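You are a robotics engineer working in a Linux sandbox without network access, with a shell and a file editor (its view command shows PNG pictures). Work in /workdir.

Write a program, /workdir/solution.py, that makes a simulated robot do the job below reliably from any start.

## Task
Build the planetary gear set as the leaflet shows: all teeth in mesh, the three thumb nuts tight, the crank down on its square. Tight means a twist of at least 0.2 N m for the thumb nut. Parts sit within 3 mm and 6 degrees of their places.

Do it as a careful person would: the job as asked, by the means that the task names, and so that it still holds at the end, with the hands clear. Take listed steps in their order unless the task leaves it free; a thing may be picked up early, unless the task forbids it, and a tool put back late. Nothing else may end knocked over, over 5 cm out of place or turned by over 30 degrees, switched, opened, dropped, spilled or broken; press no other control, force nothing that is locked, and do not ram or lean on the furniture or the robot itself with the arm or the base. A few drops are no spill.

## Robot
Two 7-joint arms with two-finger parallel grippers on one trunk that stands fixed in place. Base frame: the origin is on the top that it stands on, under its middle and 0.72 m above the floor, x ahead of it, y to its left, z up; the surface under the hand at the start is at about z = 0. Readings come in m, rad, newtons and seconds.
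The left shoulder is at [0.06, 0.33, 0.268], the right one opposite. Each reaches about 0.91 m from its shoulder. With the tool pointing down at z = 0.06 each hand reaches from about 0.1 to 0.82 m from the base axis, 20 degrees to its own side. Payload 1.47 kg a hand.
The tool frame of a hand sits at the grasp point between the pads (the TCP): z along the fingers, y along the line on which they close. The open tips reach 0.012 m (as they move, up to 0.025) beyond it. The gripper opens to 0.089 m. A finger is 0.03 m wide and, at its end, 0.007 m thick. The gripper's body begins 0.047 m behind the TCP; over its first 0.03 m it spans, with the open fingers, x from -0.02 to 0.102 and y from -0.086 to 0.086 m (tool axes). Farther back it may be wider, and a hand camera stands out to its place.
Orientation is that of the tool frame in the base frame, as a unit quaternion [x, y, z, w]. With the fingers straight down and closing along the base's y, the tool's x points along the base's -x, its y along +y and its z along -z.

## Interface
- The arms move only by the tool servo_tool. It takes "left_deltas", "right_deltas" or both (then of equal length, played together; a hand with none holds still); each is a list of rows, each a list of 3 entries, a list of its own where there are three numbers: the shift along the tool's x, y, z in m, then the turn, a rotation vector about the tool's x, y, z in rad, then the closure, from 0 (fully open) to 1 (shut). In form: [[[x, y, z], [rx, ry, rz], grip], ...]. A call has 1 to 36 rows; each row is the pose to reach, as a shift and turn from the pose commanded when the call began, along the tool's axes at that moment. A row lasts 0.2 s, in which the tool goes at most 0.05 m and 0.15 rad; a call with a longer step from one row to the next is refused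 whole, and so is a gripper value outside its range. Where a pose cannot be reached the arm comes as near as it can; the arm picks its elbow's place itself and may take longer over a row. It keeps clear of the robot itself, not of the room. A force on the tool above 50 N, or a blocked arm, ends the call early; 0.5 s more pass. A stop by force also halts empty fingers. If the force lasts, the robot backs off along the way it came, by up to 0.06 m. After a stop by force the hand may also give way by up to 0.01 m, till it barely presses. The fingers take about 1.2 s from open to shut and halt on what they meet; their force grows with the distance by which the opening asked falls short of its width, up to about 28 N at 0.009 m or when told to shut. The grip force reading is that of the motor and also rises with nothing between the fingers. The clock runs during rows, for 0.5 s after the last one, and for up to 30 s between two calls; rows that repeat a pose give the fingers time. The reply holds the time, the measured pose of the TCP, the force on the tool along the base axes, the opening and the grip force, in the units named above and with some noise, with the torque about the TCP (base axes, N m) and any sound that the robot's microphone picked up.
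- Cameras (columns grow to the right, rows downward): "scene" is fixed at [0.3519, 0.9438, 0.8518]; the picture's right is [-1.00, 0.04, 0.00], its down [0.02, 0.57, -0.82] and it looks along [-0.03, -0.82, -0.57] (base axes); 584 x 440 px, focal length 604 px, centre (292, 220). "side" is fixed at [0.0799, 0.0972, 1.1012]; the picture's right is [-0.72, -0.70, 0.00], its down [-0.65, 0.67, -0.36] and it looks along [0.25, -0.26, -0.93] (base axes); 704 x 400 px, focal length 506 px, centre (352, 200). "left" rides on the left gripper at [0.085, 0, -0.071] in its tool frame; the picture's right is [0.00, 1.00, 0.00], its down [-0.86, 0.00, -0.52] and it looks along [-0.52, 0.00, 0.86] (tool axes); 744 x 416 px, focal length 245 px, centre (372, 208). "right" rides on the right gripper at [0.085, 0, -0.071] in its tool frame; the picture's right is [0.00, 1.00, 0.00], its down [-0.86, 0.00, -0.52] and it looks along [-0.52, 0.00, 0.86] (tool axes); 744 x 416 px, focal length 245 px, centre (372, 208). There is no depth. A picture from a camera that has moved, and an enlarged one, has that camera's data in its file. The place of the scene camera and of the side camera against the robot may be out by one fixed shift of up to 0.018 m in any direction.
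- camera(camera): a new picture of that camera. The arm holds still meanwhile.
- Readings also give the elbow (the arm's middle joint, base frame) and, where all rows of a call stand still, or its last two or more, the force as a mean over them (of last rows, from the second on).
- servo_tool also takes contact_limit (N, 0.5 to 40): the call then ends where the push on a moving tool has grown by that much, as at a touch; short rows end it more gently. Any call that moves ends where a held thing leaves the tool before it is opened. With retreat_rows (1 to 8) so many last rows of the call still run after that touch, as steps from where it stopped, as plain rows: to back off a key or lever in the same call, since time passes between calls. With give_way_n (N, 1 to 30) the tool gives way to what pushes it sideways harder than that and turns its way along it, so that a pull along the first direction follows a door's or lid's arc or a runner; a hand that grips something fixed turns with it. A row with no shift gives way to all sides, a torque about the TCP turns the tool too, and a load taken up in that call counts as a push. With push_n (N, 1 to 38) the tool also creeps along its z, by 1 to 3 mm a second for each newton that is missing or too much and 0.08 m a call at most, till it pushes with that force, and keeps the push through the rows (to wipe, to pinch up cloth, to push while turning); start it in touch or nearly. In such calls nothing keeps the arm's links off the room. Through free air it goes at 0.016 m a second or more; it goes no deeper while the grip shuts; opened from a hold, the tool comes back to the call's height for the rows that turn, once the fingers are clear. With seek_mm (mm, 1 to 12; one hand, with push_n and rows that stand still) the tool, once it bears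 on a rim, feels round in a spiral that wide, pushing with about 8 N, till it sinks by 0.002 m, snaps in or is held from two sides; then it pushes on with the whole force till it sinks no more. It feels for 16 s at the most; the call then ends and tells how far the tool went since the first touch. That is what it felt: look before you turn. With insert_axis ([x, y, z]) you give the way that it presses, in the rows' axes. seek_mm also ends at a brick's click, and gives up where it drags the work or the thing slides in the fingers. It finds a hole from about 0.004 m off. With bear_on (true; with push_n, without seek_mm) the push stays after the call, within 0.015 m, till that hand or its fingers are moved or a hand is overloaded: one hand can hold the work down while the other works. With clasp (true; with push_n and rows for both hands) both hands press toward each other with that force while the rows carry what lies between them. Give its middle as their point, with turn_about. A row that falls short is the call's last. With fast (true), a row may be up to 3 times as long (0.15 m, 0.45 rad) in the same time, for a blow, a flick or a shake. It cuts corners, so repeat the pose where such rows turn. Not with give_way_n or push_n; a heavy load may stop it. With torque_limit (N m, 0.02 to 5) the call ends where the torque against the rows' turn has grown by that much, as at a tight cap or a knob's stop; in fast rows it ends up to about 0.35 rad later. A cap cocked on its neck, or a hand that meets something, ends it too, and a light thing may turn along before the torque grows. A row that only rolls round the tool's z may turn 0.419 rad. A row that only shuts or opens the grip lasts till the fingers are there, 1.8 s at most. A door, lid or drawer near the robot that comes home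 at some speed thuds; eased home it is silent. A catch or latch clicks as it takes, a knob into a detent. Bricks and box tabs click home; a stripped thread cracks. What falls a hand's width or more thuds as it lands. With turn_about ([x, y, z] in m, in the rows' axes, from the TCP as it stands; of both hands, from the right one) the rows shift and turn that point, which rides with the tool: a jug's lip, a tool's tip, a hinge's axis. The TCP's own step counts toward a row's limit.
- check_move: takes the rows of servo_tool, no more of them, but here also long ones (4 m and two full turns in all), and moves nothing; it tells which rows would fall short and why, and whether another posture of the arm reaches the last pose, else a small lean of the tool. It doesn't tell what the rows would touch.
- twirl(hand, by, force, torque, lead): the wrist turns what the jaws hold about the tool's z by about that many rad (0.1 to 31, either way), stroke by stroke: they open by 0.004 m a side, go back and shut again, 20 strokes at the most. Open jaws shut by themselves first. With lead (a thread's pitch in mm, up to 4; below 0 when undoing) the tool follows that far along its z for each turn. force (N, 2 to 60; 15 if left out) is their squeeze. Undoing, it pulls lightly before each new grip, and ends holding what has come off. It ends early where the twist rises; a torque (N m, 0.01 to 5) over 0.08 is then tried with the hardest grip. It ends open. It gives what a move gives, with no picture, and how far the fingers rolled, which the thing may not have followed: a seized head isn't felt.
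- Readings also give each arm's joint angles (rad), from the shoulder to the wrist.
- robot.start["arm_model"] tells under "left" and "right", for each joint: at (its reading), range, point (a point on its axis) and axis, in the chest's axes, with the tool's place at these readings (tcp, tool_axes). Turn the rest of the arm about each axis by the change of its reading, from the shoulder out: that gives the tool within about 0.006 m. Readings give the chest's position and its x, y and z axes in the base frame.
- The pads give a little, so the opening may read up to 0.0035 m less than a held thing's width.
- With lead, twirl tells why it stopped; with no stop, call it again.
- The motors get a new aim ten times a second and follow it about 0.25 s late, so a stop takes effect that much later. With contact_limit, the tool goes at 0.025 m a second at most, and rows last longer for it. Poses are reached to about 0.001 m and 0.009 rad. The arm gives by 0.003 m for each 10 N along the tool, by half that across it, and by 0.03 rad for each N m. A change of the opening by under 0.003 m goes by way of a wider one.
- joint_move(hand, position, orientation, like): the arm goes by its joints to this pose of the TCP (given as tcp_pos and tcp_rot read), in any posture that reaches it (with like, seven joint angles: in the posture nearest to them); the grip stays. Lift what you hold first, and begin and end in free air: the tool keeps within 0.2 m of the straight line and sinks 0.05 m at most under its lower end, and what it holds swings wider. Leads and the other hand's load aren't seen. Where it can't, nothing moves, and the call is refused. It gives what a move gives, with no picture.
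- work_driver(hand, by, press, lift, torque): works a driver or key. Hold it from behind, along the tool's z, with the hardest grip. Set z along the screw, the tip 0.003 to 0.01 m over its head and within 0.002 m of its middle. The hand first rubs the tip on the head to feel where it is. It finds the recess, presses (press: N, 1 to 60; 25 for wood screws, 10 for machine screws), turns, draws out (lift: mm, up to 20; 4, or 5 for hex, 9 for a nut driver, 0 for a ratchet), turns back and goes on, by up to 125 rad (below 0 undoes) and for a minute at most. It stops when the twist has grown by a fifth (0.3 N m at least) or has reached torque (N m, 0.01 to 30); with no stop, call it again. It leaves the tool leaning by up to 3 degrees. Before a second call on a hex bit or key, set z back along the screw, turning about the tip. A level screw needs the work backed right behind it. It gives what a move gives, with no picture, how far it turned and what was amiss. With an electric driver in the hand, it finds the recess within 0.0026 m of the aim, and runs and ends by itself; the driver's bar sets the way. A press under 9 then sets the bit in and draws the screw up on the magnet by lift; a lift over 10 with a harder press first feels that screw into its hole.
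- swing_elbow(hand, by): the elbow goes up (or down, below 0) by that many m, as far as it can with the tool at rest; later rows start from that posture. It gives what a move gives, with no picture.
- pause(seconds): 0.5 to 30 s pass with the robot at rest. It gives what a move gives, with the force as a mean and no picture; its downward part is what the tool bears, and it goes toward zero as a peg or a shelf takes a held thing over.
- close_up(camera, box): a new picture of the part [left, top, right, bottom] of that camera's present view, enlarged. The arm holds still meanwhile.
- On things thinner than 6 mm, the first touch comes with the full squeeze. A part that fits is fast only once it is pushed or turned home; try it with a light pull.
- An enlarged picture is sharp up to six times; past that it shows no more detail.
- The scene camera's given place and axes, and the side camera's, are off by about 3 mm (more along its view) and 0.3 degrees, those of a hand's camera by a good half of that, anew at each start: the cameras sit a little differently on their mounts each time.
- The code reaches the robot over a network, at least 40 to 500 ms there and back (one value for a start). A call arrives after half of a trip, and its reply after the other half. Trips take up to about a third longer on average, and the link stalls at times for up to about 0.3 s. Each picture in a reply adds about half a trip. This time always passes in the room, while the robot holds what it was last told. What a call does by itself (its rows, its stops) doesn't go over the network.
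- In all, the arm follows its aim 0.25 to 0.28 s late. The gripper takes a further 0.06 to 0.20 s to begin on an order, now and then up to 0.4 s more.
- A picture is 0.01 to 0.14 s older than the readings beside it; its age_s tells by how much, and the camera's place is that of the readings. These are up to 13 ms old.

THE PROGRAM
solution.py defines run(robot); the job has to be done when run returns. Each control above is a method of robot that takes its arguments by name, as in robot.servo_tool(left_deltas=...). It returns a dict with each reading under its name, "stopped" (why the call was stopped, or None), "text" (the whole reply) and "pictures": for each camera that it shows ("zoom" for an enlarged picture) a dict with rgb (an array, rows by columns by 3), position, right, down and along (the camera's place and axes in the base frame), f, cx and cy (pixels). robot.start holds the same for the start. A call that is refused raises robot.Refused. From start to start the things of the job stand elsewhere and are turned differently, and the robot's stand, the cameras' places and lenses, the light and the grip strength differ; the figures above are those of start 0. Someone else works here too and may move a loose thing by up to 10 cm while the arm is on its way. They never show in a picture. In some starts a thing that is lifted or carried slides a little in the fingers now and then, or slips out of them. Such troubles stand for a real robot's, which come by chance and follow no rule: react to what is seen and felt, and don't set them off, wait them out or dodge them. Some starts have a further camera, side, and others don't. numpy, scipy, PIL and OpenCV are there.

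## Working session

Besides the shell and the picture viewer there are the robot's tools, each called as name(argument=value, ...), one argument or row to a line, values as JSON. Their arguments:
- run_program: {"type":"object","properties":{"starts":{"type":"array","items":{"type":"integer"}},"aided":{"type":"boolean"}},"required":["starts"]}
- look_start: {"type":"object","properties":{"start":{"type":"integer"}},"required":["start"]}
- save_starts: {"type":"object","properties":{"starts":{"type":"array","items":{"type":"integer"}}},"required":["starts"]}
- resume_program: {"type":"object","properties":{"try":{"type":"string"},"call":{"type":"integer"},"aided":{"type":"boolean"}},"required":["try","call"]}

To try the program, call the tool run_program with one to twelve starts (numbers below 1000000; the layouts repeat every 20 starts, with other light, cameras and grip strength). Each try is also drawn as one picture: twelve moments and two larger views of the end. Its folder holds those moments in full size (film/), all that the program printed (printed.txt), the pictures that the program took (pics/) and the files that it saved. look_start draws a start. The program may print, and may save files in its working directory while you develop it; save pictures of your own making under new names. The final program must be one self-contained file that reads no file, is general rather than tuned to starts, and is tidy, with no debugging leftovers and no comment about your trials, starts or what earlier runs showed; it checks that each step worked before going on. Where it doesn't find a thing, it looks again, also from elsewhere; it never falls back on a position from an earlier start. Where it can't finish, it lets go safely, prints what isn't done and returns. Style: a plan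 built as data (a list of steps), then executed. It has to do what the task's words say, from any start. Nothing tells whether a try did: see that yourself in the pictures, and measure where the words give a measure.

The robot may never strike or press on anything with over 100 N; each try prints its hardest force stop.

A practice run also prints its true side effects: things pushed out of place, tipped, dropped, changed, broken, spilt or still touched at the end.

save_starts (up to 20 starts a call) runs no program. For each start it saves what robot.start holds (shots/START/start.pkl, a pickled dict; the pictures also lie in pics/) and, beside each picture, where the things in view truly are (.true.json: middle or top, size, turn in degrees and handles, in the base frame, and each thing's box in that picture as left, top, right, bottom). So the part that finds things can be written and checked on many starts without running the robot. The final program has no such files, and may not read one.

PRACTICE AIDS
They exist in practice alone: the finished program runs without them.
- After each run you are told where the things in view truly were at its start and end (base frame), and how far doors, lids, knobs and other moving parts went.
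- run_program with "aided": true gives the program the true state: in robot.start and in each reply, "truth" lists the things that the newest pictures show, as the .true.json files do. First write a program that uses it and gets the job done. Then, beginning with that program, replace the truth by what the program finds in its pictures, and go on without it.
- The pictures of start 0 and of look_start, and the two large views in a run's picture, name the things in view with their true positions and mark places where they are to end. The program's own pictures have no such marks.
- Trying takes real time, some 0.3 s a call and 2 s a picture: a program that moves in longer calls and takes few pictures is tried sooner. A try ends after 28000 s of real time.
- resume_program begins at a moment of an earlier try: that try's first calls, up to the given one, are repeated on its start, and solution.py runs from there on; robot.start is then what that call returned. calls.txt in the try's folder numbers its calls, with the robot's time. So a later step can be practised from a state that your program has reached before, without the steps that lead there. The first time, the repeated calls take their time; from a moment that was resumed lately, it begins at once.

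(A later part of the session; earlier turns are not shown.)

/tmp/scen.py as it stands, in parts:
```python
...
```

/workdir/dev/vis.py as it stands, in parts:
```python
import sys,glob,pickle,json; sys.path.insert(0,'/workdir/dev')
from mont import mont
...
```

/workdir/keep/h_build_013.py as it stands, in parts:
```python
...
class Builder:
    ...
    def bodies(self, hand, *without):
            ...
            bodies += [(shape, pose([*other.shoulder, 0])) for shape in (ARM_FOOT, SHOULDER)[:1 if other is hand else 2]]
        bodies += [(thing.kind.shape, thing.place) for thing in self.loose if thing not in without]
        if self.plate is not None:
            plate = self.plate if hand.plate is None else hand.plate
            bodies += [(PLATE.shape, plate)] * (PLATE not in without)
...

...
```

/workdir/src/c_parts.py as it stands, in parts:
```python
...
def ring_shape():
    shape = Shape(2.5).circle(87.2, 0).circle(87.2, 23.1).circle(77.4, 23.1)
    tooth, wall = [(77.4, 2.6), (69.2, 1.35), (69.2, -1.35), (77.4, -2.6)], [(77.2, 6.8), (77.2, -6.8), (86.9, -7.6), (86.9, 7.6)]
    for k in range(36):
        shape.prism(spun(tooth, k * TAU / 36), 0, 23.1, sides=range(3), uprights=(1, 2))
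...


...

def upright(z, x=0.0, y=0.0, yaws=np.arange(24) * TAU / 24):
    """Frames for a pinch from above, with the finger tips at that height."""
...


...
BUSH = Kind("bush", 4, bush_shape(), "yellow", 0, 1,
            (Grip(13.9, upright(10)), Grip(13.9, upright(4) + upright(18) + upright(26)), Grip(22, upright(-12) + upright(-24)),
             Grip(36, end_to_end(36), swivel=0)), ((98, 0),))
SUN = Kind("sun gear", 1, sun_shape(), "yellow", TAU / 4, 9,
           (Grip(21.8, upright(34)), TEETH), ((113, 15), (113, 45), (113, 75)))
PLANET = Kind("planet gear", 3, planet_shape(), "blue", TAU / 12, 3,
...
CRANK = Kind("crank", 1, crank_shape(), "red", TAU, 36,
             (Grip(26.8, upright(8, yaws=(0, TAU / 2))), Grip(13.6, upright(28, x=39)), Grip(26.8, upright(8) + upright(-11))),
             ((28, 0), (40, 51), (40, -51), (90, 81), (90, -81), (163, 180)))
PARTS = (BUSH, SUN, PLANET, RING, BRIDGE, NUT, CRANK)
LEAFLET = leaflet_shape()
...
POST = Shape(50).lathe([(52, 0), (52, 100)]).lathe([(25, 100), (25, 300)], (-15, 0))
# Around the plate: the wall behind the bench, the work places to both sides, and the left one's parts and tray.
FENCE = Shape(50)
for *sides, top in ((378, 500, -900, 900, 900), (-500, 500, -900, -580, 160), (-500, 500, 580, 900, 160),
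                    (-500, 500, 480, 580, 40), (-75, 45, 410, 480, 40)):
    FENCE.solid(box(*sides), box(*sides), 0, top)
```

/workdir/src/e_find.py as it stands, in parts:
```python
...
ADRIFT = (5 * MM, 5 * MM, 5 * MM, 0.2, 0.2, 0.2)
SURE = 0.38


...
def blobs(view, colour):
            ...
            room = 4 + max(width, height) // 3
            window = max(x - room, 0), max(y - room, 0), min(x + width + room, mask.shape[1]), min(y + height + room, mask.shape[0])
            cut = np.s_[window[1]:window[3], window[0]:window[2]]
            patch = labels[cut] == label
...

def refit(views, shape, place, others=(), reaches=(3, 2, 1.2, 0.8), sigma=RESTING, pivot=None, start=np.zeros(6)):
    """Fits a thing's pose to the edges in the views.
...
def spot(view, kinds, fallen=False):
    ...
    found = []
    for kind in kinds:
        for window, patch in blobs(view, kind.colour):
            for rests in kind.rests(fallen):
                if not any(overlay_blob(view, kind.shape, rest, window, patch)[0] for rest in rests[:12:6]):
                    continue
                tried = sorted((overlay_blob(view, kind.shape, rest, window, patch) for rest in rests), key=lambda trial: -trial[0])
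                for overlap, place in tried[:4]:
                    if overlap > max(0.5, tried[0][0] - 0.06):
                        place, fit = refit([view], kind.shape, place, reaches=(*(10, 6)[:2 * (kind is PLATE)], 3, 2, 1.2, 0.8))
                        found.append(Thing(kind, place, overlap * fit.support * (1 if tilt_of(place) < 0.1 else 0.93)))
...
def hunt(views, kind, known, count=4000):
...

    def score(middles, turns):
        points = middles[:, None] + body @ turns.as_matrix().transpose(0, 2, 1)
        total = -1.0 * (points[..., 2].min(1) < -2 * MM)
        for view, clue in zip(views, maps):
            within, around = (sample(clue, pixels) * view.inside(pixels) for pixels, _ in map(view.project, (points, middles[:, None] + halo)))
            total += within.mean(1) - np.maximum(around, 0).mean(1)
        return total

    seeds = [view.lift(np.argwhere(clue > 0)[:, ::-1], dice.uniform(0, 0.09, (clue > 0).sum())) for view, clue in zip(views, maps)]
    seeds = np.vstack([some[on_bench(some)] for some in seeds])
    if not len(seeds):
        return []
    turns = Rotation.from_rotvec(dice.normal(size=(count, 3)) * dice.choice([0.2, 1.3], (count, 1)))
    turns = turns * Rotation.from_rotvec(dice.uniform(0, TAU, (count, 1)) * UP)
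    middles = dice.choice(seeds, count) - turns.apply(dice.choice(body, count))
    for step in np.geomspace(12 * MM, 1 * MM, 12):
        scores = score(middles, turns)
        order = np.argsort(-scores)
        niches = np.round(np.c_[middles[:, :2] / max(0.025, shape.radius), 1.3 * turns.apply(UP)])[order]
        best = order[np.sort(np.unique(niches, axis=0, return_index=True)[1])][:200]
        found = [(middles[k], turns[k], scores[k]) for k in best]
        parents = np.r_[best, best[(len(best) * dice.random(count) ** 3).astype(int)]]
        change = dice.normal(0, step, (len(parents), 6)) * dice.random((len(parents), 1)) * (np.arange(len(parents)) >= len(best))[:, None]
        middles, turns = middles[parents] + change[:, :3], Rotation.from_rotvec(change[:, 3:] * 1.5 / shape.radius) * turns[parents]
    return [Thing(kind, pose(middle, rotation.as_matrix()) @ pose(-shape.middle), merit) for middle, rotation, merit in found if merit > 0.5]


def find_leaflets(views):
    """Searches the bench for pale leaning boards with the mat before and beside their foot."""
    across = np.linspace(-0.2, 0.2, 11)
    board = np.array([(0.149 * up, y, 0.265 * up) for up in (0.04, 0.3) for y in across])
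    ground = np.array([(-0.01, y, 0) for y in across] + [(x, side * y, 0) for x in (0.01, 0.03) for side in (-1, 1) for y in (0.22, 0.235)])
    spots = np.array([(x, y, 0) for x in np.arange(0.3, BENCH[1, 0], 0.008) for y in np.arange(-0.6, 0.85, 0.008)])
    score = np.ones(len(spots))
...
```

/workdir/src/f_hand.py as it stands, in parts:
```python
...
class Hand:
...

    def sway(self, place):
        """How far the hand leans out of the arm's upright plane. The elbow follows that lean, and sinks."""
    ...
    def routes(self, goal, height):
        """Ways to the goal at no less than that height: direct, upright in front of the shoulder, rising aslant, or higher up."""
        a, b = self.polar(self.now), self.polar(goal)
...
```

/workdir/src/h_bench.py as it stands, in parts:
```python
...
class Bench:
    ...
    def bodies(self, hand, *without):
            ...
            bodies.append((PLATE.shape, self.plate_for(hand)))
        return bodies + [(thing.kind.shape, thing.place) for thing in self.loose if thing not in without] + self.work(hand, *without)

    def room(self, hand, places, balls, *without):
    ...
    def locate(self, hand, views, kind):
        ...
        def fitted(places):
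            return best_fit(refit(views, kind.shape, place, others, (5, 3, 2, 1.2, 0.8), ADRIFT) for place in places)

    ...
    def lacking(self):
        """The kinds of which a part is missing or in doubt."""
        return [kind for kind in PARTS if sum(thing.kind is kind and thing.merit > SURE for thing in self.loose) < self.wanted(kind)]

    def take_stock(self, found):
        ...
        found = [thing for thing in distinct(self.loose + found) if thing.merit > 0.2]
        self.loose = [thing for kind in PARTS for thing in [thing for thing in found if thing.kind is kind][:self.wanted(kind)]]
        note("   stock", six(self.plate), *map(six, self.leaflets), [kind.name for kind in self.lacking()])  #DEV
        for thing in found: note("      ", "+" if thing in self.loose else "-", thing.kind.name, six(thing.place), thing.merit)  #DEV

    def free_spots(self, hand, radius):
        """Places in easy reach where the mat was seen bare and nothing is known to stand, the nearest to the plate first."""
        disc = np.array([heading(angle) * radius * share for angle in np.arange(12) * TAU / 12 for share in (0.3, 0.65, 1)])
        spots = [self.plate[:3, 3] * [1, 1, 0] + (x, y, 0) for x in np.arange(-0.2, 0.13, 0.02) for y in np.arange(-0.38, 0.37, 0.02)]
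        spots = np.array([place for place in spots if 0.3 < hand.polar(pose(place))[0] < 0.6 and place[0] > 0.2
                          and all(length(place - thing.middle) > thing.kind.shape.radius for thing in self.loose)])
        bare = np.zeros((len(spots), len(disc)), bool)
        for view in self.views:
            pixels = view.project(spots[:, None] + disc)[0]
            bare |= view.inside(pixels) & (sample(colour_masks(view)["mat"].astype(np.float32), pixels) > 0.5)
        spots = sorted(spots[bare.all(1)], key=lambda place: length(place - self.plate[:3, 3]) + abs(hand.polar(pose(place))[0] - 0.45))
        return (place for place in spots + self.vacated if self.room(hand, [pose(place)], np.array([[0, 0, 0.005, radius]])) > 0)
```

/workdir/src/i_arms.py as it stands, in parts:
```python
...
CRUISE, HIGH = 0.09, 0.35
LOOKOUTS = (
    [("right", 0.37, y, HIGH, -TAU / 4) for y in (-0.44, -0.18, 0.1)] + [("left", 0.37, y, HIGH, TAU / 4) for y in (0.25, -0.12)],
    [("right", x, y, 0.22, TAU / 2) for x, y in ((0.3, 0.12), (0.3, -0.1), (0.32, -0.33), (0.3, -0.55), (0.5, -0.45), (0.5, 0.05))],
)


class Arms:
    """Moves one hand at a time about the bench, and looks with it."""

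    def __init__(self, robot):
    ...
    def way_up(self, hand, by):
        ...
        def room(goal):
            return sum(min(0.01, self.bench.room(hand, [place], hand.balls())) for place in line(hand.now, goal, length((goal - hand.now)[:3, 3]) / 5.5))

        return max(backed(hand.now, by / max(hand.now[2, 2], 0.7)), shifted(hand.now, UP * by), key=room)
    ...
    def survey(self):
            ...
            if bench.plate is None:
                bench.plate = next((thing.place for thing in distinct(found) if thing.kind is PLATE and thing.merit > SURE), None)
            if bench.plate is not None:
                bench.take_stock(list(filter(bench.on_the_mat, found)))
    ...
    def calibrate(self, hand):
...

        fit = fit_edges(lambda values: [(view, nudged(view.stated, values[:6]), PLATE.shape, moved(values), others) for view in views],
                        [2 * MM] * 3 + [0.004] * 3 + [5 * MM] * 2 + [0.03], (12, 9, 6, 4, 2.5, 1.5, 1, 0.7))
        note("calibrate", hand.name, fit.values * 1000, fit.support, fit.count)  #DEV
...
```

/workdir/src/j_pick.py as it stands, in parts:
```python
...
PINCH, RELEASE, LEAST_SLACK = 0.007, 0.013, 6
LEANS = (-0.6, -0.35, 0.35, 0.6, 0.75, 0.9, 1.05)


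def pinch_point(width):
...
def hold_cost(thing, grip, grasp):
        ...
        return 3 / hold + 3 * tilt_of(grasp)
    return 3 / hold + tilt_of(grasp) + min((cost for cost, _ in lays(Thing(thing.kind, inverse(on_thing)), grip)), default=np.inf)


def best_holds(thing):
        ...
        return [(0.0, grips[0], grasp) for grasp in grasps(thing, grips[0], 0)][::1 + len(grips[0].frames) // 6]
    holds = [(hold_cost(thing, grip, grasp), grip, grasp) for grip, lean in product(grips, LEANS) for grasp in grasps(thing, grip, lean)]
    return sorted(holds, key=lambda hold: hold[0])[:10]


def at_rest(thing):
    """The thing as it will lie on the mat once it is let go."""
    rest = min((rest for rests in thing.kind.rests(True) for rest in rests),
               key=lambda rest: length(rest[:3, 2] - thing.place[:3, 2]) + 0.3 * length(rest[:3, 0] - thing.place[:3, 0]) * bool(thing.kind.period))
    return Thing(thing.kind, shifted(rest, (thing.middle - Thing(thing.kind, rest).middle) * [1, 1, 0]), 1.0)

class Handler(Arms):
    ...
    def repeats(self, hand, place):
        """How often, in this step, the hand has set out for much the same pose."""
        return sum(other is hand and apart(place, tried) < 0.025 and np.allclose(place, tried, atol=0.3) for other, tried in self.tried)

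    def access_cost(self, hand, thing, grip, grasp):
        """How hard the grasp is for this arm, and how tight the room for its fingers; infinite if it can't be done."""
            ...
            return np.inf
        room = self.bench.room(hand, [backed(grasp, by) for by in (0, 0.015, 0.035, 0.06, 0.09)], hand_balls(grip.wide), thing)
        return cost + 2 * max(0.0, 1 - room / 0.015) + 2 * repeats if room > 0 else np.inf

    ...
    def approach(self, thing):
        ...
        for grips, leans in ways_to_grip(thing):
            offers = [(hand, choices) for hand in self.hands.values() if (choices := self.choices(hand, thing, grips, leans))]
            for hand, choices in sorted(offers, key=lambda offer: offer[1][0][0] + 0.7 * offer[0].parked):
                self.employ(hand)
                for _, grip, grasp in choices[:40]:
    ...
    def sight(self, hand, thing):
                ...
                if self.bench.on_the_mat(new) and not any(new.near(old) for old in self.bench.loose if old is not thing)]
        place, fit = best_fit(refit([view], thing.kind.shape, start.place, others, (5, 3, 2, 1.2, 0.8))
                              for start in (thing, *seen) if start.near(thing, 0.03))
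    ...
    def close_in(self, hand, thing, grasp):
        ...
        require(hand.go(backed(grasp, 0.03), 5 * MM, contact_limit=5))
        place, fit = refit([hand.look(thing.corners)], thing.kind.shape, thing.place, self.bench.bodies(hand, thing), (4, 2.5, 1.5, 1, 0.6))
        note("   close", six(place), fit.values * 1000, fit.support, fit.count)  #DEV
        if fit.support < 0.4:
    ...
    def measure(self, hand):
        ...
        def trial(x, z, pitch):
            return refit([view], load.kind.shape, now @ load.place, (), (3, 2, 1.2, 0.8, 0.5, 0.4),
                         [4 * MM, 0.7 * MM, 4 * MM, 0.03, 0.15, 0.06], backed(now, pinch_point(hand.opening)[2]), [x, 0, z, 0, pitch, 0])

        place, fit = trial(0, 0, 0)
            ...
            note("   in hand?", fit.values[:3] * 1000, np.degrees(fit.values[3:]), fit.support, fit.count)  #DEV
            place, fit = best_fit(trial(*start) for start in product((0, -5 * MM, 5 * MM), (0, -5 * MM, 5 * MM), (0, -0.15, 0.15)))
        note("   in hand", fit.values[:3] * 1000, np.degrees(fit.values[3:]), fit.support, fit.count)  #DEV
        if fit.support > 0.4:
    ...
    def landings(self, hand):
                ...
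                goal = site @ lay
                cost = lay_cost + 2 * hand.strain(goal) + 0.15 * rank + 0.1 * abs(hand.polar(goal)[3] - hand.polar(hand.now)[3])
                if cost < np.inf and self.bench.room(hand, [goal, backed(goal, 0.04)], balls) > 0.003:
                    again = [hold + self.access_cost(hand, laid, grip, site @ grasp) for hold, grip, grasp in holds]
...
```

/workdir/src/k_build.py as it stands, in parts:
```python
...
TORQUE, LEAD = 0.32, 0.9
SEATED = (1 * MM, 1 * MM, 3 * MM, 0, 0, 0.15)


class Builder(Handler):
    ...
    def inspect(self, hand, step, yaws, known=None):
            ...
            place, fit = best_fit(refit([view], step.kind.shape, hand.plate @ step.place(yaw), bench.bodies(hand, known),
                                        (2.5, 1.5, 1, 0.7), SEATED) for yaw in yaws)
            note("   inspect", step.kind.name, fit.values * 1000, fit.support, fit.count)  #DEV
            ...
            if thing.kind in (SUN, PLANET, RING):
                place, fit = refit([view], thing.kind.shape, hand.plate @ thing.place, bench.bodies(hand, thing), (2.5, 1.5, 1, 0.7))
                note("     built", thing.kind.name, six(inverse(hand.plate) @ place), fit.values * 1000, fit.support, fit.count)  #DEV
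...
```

```bash
cd /workdir && cp -r src keep/src_pre023 && cat > /tmp/tidy1.py <<'EOF'
import sys; sys.path.insert(0,'/workdir/dev')
from ed import *
sub('c_parts.py', """    tooth, wall = [(77.4, 2.6), (69.2, 1.35), (69.2, -1.35), (77.4, -2.6)], [(77.2, 6.8), (77.2, -6.8), (86.9, -7.6), (86.9, 7.6)]
""", """    tooth = [(77.4, 2.6), (69.2, 1.35), (69.2, -1.35), (77.4, -2.6)]
    wall = [(77.2, 6.8), (77.2, -6.8), (86.9, -7.6), (86.9, 7.6)]
""")
sub('c_parts.py', """            (Grip(13.9, upright(10)), Grip(13.9, upright(4) + upright(18) + upright(26)), Grip(22, upright(-12) + upright(-24)),
             Grip(36, end_to_end(36), swivel=0)), ((98, 0),))
""", """            (Grip(13.9, upright(10)), Grip(13.9, upright(4) + upright(18) + upright(26)),
             Grip(22, upright(-12) + upright(-24)), Grip(36, end_to_end(36), swivel=0)),
            ((98, 0),))
""")
sub('c_parts.py', """             (Grip(26.8, upright(8, yaws=(0, TAU / 2))), Grip(13.6, upright(28, x=39)), Grip(26.8, upright(8) + upright(-11))),
""", """             (Grip(26.8, upright(8, yaws=(0, TAU / 2))), Grip(13.6, upright(28, x=39)),
              Grip(26.8, upright(8) + upright(-11))),
""")
sub('c_parts.py', """# Around the plate: the wall behind the bench, the work places to both sides, and the left one's parts and tray.
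FENCE = Shape(50)
for *sides, top in ((378, 500, -900, 900, 900), (-500, 500, -900, -580, 160), (-500, 500, 580, 900, 160),
                    (-500, 500, 480, 580, 40), (-75, 45, 410, 480, 40)):
    FENCE.solid(box(*sides), box(*sides), 0, top)
""", """FENCE = fence_shape()
""")
sub('c_parts.py', """def upright(z,""", """def fence_shape():
    \"\"\"Around the plate: the wall behind the bench, the work places to both sides, and the left one's parts and tray.\"\"\"
    shape = Shape(50)
    for *sides, top in ((378, 500, -900, 900, 900), (-500, 500, -900, -580, 160), (-500, 500, 580, 900, 160),
                        (-500, 500, 480, 580, 40), (-75, 45, 410, 480, 40)):
        shape.solid(box(*sides), box(*sides), 0, top)
    return shape


def upright(z,""")
sub('e_find.py', """            window = max(x - room, 0), max(y - room, 0), min(x + width + room, mask.shape[1]), min(y + height + room, mask.shape[0])
""", """            window = (max(x - room, 0), max(y - room, 0),
                      min(x + width + room, mask.shape[1]), min(y + height + room, mask.shape[0]))
""")
sub('e_find.py', """    for kind in kinds:
        for window, patch in blobs""", """    for kind in kinds:
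        reaches = (10, 6, *FINE) if kind is PLATE else FINE
        for window, patch in blobs""")
sub('e_find.py', """                tried = sorted((overlay_blob(view, kind.shape, rest, window, patch) for rest in rests), key=lambda trial: -trial[0])
""", """                tried = [overlay_blob(view, kind.shape, rest, window, patch) for rest in rests]
                tried.sort(key=lambda trial: -trial[0])
""")
sub('e_find.py', "reaches=(*(10, 6)[:2 * (kind is PLATE)], 3, 2, 1.2, 0.8))", "reaches=reaches)")
sub('e_find.py', "others=(), reaches=(3, 2, 1.2, 0.8), sigma", "others=(), reaches=FINE, sigma")
sub('e_find.py', "SURE = 0.38\n", "FINE = (3, 2, 1.2, 0.8)\nSURE = 0.38\n")
sub('h_bench.py', "others, (5, 3, 2, 1.2, 0.8), ADRIFT)", "others, (5, *FINE), ADRIFT)")
sub('j_pick.py', "others, (5, 3, 2, 1.2, 0.8))", "others, (5, *FINE))")
between('e_find.py', "    def score(middles, turns):", "def find_leaflets", '''    def score(middles, turns):
        points = middles[:, None] + body @ turns.as_matrix().transpose(0, 2, 1)
        total = -1.0 * (points[..., 2].min(1) < -2 * MM)
        for view, clue in zip(views, maps):
            within, around = (sample(clue, pixels) * view.inside(pixels)
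                              for pixels, _ in map(view.project, (points, middles[:, None] + halo)))
            total += within.mean(1) - np.maximum(around, 0).mean(1)
        return total

    seeds = [view.lift(np.argwhere(clue > 0)[:, ::-1], dice.uniform(0, 0.09, (clue > 0).sum()))
             for view, clue in zip(views, maps)]
    seeds = np.vstack([some[on_bench(some)] for some in seeds])
    if not len(seeds):
        return []
    turns = Rotation.from_rotvec(dice.normal(size=(count, 3)) * dice.choice([0.2, 1.3], (count, 1)))
    turns = turns * Rotation.from_rotvec(dice.uniform(0, TAU, (count, 1)) * UP)
    middles = dice.choice(seeds, count) - turns.apply(dice.choice(body, count))
    for step in np.geomspace(12 * MM, 1 * MM, 12):
        scores = score(middles, turns)
        order = np.argsort(-scores)
        niches = np.round(np.c_[middles[:, :2] / max(0.025, shape.radius), 1.3 * turns.apply(UP)])[order]
        best = order[np.sort(np.unique(niches, axis=0, return_index=True)[1])][:200]
        found = [(middles[k], turns[k], scores[k]) for k in best]
        parents = np.r_[best, best[(len(best) * dice.random(count) ** 3).astype(int)]]
        change = dice.normal(0, step, (len(parents), 6)) * dice.random((len(parents), 1))
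        change[:len(best)] = 0
        middles = middles[parents] + change[:, :3]
        turns = Rotation.from_rotvec(change[:, 3:] * 1.5 / shape.radius) * turns[parents]
    return [Thing(kind, pose(middle, rotation.as_matrix()) @ pose(-shape.middle), merit)
            for middle, rotation, merit in found if merit > 0.5]


''')
sub('e_find.py', """    ground = np.array([(-0.01, y, 0) for y in across] + [(x, side * y, 0) for x in (0.01, 0.03) for side in (-1, 1) for y in (0.22, 0.235)])
""", """    beside = [(x, side * y, 0) for x, side, y in product((0.01, 0.03), (-1, 1), (0.22, 0.235))]
    ground = np.array([(-0.01, y, 0) for y in across] + beside)
""")
sub('f_hand.py', '"""Ways to the goal at no less than that height: direct, upright in front of the shoulder, rising aslant, or higher up."""',
    '"""Ways to the goal at no less than that height: direct, upright before the shoulder, aslant, or higher up."""')
sub('h_bench.py', """        return bodies + [(thing.kind.shape, thing.place) for thing in self.loose if thing not in without] + self.work(hand, *without)
""", """        bodies += [(thing.kind.shape, thing.place) for thing in self.loose if thing not in without]
        return bodies + self.work(hand, *without)
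""")
sub('h_bench.py', """        return [kind for kind in PARTS if sum(thing.kind is kind and thing.merit > SURE for thing in self.loose) < self.wanted(kind)]
""", """        sure = [thing.kind for thing in self.loose if thing.merit > SURE]
        return [kind for kind in PARTS if sure.count(kind) < self.wanted(kind)]
""")
sub('h_bench.py', """        self.loose = [thing for kind in PARTS for thing in [thing for thing in found if thing.kind is kind][:self.wanted(kind)]]
""", """        self.loose = []
        for kind in PARTS:
            self.loose += [thing for thing in found if thing.kind is kind][:self.wanted(kind)]
""")
between('h_bench.py', "    def free_spots(", None, '''    def free_spots(self, hand, radius):
        """Places in easy reach where the mat was seen bare and nothing is known to stand, the nearest first."""
        def reach(place):
            return hand.polar(pose(place))[0]

        disc = np.array([heading(angle) * radius * share for angle in np.arange(12) * TAU / 12 for share in (0.3, 0.65, 1)])
        grid = product(np.arange(-0.2, 0.13, 0.02), np.arange(-0.38, 0.37, 0.02))
        spots = [self.plate[:3, 3] * [1, 1, 0] + (x, y, 0) for x, y in grid]
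        spots = np.array([place for place in spots if 0.3 < reach(place) < 0.6 and place[0] > 0.2
                          and all(length(place - thing.middle) > thing.kind.shape.radius for thing in self.loose)])
        bare = np.zeros((len(spots), len(disc)), bool)
        for view in self.views:
            pixels = view.project(spots[:, None] + disc)[0]
            bare |= view.inside(pixels) & (sample(colour_masks(view)["mat"].astype(np.float32), pixels) > 0.5)
        spots = sorted(spots[bare.all(1)], key=lambda place: length(place - self.plate[:3, 3]) + abs(reach(place) - 0.45))
        ball = np.array([[0, 0, 0.005, radius]])
        return (place for place in spots + self.vacated if self.room(hand, [pose(place)], ball) > 0)


''')
between('i_arms.py', "LOOKOUTS = (", "class Arms", '''LOOKOUTS = (
    [("right", 0.37, y, HIGH, -TAU / 4) for y in (-0.44, -0.18, 0.1)]
    + [("left", 0.37, y, HIGH, TAU / 4) for y in (0.25, -0.12)],
    [("right", x, y, 0.22, TAU / 2)
     for x, y in ((0.3, 0.12), (0.3, -0.1), (0.32, -0.33), (0.3, -0.55), (0.5, -0.45), (0.5, 0.05))],
)


''')
sub('i_arms.py', """            return sum(min(0.01, self.bench.room(hand, [place], hand.balls())) for place in line(hand.now, goal, length((goal - hand.now)[:3, 3]) / 5.5))
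""", """            places = line(hand.now, goal, length((goal - hand.now)[:3, 3]) / 5.5)
            return sum(min(0.01, self.bench.room(hand, [place], hand.balls())) for place in places)
""")
sub('i_arms.py', """                bench.plate = next((thing.place for thing in distinct(found) if thing.kind is PLATE and thing.merit > SURE), None)
""", """                plates = (thing.place for thing in distinct(found) if thing.kind is PLATE and thing.merit > SURE)
                bench.plate = next(plates, None)
""")
sub('i_arms.py', """        fit = fit_edges(lambda values: [(view, nudged(view.stated, values[:6]), PLATE.shape, moved(values), others) for view in views],
                        [2 * MM] * 3""", """        def scene(values):
            return [(view, nudged(view.stated, values[:6]), PLATE.shape, moved(values), others) for view in views]

        fit = fit_edges(scene, [2 * MM] * 3""")
sub('j_pick.py', """    return 3 / hold + tilt_of(grasp) + min((cost for cost, _ in lays(Thing(thing.kind, inverse(on_thing)), grip)), default=np.inf)
""", """    lay_costs = [cost for cost, _ in lays(Thing(thing.kind, inverse(on_thing)), grip)]
    return 3 / hold + tilt_of(grasp) + min(lay_costs, default=np.inf)
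""")
sub('j_pick.py', """    holds = [(hold_cost(thing, grip, grasp), grip, grasp) for grip, lean in product(grips, LEANS) for grasp in grasps(thing, grip, lean)]
""", """    holds = [(hold_cost(thing, grip, grasp), grip, grasp)
             for grip, lean in product(grips, LEANS) for grasp in grasps(thing, grip, lean)]
""")
sub('j_pick.py', """    rest = min((rest for rests in thing.kind.rests(True) for rest in rests),
               key=lambda rest: length(rest[:3, 2] - thing.place[:3, 2]) + 0.3 * length(rest[:3, 0] - thing.place[:3, 0]) * bool(thing.kind.period))
""", """    def unlike(rest):
        change = rest - thing.place
        return length(change[:3, 2]) + (0.3 * length(change[:3, 0]) if thing.kind.period else 0)

    rest = min((rest for rests in thing.kind.rests(True) for rest in rests), key=unlike)
""")
sub('j_pick.py', """        return sum(other is hand and apart(place, tried) < 0.025 and np.allclose(place, tried, atol=0.3) for other, tried in self.tried)
""", """        return sum(other is hand and apart(place, tried) < 0.025 and np.allclose(place, tried, atol=0.3)
                   for other, tried in self.tried)
""")
sub('j_pick.py', """        room = self.bench.room(hand, [backed(grasp, by) for by in (0, 0.015, 0.035, 0.06, 0.09)], hand_balls(grip.wide), thing)
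""", """        way_in = [backed(grasp, by) for by in (0, 0.015, 0.035, 0.06, 0.09)]
        room = self.bench.room(hand, way_in, hand_balls(grip.wide), thing)
""")
sub('j_pick.py', """            offers = [(hand, choices) for hand in self.hands.values() if (choices := self.choices(hand, thing, grips, leans))]
""", """            offers = [(hand, choices) for hand in self.hands.values()
                      if (choices := self.choices(hand, thing, grips, leans))]
""")
sub('j_pick.py', """        place, fit = refit([hand.look(thing.corners)], thing.kind.shape, thing.place, self.bench.bodies(hand, thing), (4, 2.5, 1.5, 1, 0.6))
""", """        view, others = hand.look(thing.corners), self.bench.bodies(hand, thing)
        place, fit = refit([view], thing.kind.shape, thing.place, others, (4, 2.5, 1.5, 1, 0.6))
""")
sub('j_pick.py', """            return refit([view], load.kind.shape, now @ load.place, (), (3, 2, 1.2, 0.8, 0.5, 0.4),
                         [4 * MM, 0.7 * MM, 4 * MM, 0.03, 0.15, 0.06], backed(now, pinch_point(hand.opening)[2]), [x, 0, z, 0, pitch, 0])
""", """            return refit([view], load.kind.shape, now @ load.place, (), (*FINE, 0.5, 0.4), HELD,
                         backed(now, pinch_point(hand.opening)[2]), [x, 0, z, 0, pitch, 0])
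""")
sub('j_pick.py', """            place, fit = best_fit(trial(*start) for start in product((0, -5 * MM, 5 * MM), (0, -5 * MM, 5 * MM), (0, -0.15, 0.15)))
""", """            slides = (0, -5 * MM, 5 * MM)
            place, fit = best_fit(trial(*start) for start in product(slides, slides, (0, -0.15, 0.15)))
""")
sub('j_pick.py', "LEANS = (-0.6, -0.35, 0.35, 0.6, 0.75, 0.9, 1.05)\n", "LEANS = (-0.6, -0.35, 0.35, 0.6, 0.75, 0.9, 1.05)\nHELD = (4 * MM, 0.7 * MM, 4 * MM, 0.03, 0.15, 0.06)\n")
sub('j_pick.py', """                cost = lay_cost + 2 * hand.strain(goal) + 0.15 * rank + 0.1 * abs(hand.polar(goal)[3] - hand.polar(hand.now)[3])
""", """                cost = lay_cost + 2 * hand.strain(goal) + 0.15 * rank + 0.1 * hand.roll_to(goal)
""")
sub('k_build.py', "0.1 * abs(hand.polar(goal)[3] - hand.polar(hand.now)[3])", "0.1 * hand.roll_to(goal)")
sub('f_hand.py', """    def sway(self, place):""", """    def roll_to(self, place):
        return abs(self.polar(place)[3] - self.polar(self.now)[3])

    def sway(self, place):""")
sub('k_build.py', """                place, fit = refit([view], thing.kind.shape, hand.plate @ thing.place, bench.bodies(hand, thing), (2.5, 1.5, 1, 0.7))
""", """                place, fit = refit([view], thing.kind.shape, hand.plate @ thing.place, bench.bodies(hand, thing), CLOSE)
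""")
sub('k_build.py', "                                        (2.5, 1.5, 1, 0.7), SEATED)", "                                        CLOSE, SEATED)")
sub('k_build.py', "SEATED = (1 * MM, 1 * MM, 3 * MM, 0, 0, 0.15)\n", "SEATED = (1 * MM, 1 * MM, 3 * MM, 0, 0, 0.15)\nCLOSE = (2.5, 1.5, 1, 0.7)\n")
sub('k_build.py', '"""Clears up after a trouble and looks for what is lost; returns whether the step\'s part is in its place after all."""',
    '"""Clears up after a trouble and looks for what is lost; returns whether the part is in its place after all."""')
EOF
./py /tmp/tidy1.py && cat > dev/build.sh <<'EOF'
#!/bin/bash
# usage: build.sh final|dev|harness
cd /workdir
case $1 in
 final) cat src/*.py | grep -v '#DEV$' | ./py -c "
import sys,re
s=sys.stdin.read()
s=re.sub(r'\n*(\n# -{20,})', r'\n\n\1', s)
sys.stdout.write(s.rstrip()+'\n')" > solution.py;;
 dev) cat src/*.py > solution.py;;
 harness) cat src/*.py dev/inject.py /tmp/scen.py > solution.py;;
esac
EOF
chmod +x dev/build.sh; cp /tmp/scen.py dev/scen022.py; dev/build.sh final && awk 'length>124 {print length": "$0}' solution.py | cut -c1-200; ./py -c "import solution; print('ok')"; grep -n "note(\|six(\|DEV" solution.py; wc -l solution.py; dev/build.sh harness; ./py -c "import solution; print('ok')"
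```

```text
125:     return [(np.arctan2(thing.place[1, 3], thing.place[0, 3]), yaw_of(thing.place)) for thing in built if thing.kind is kind]
125:         others = self.bench.bodies(hand, PLATE) + ([(hand.load.kind.shape, hand.now @ hand.load.place)] if hand.load else [])
125:             return min(3, self.active.strain(pose(thing.middle, yaw=np.pi))) - thing.merit + 5 * self.bench.on_the_mat(thing)
ok
1871 solution.py
ok
```

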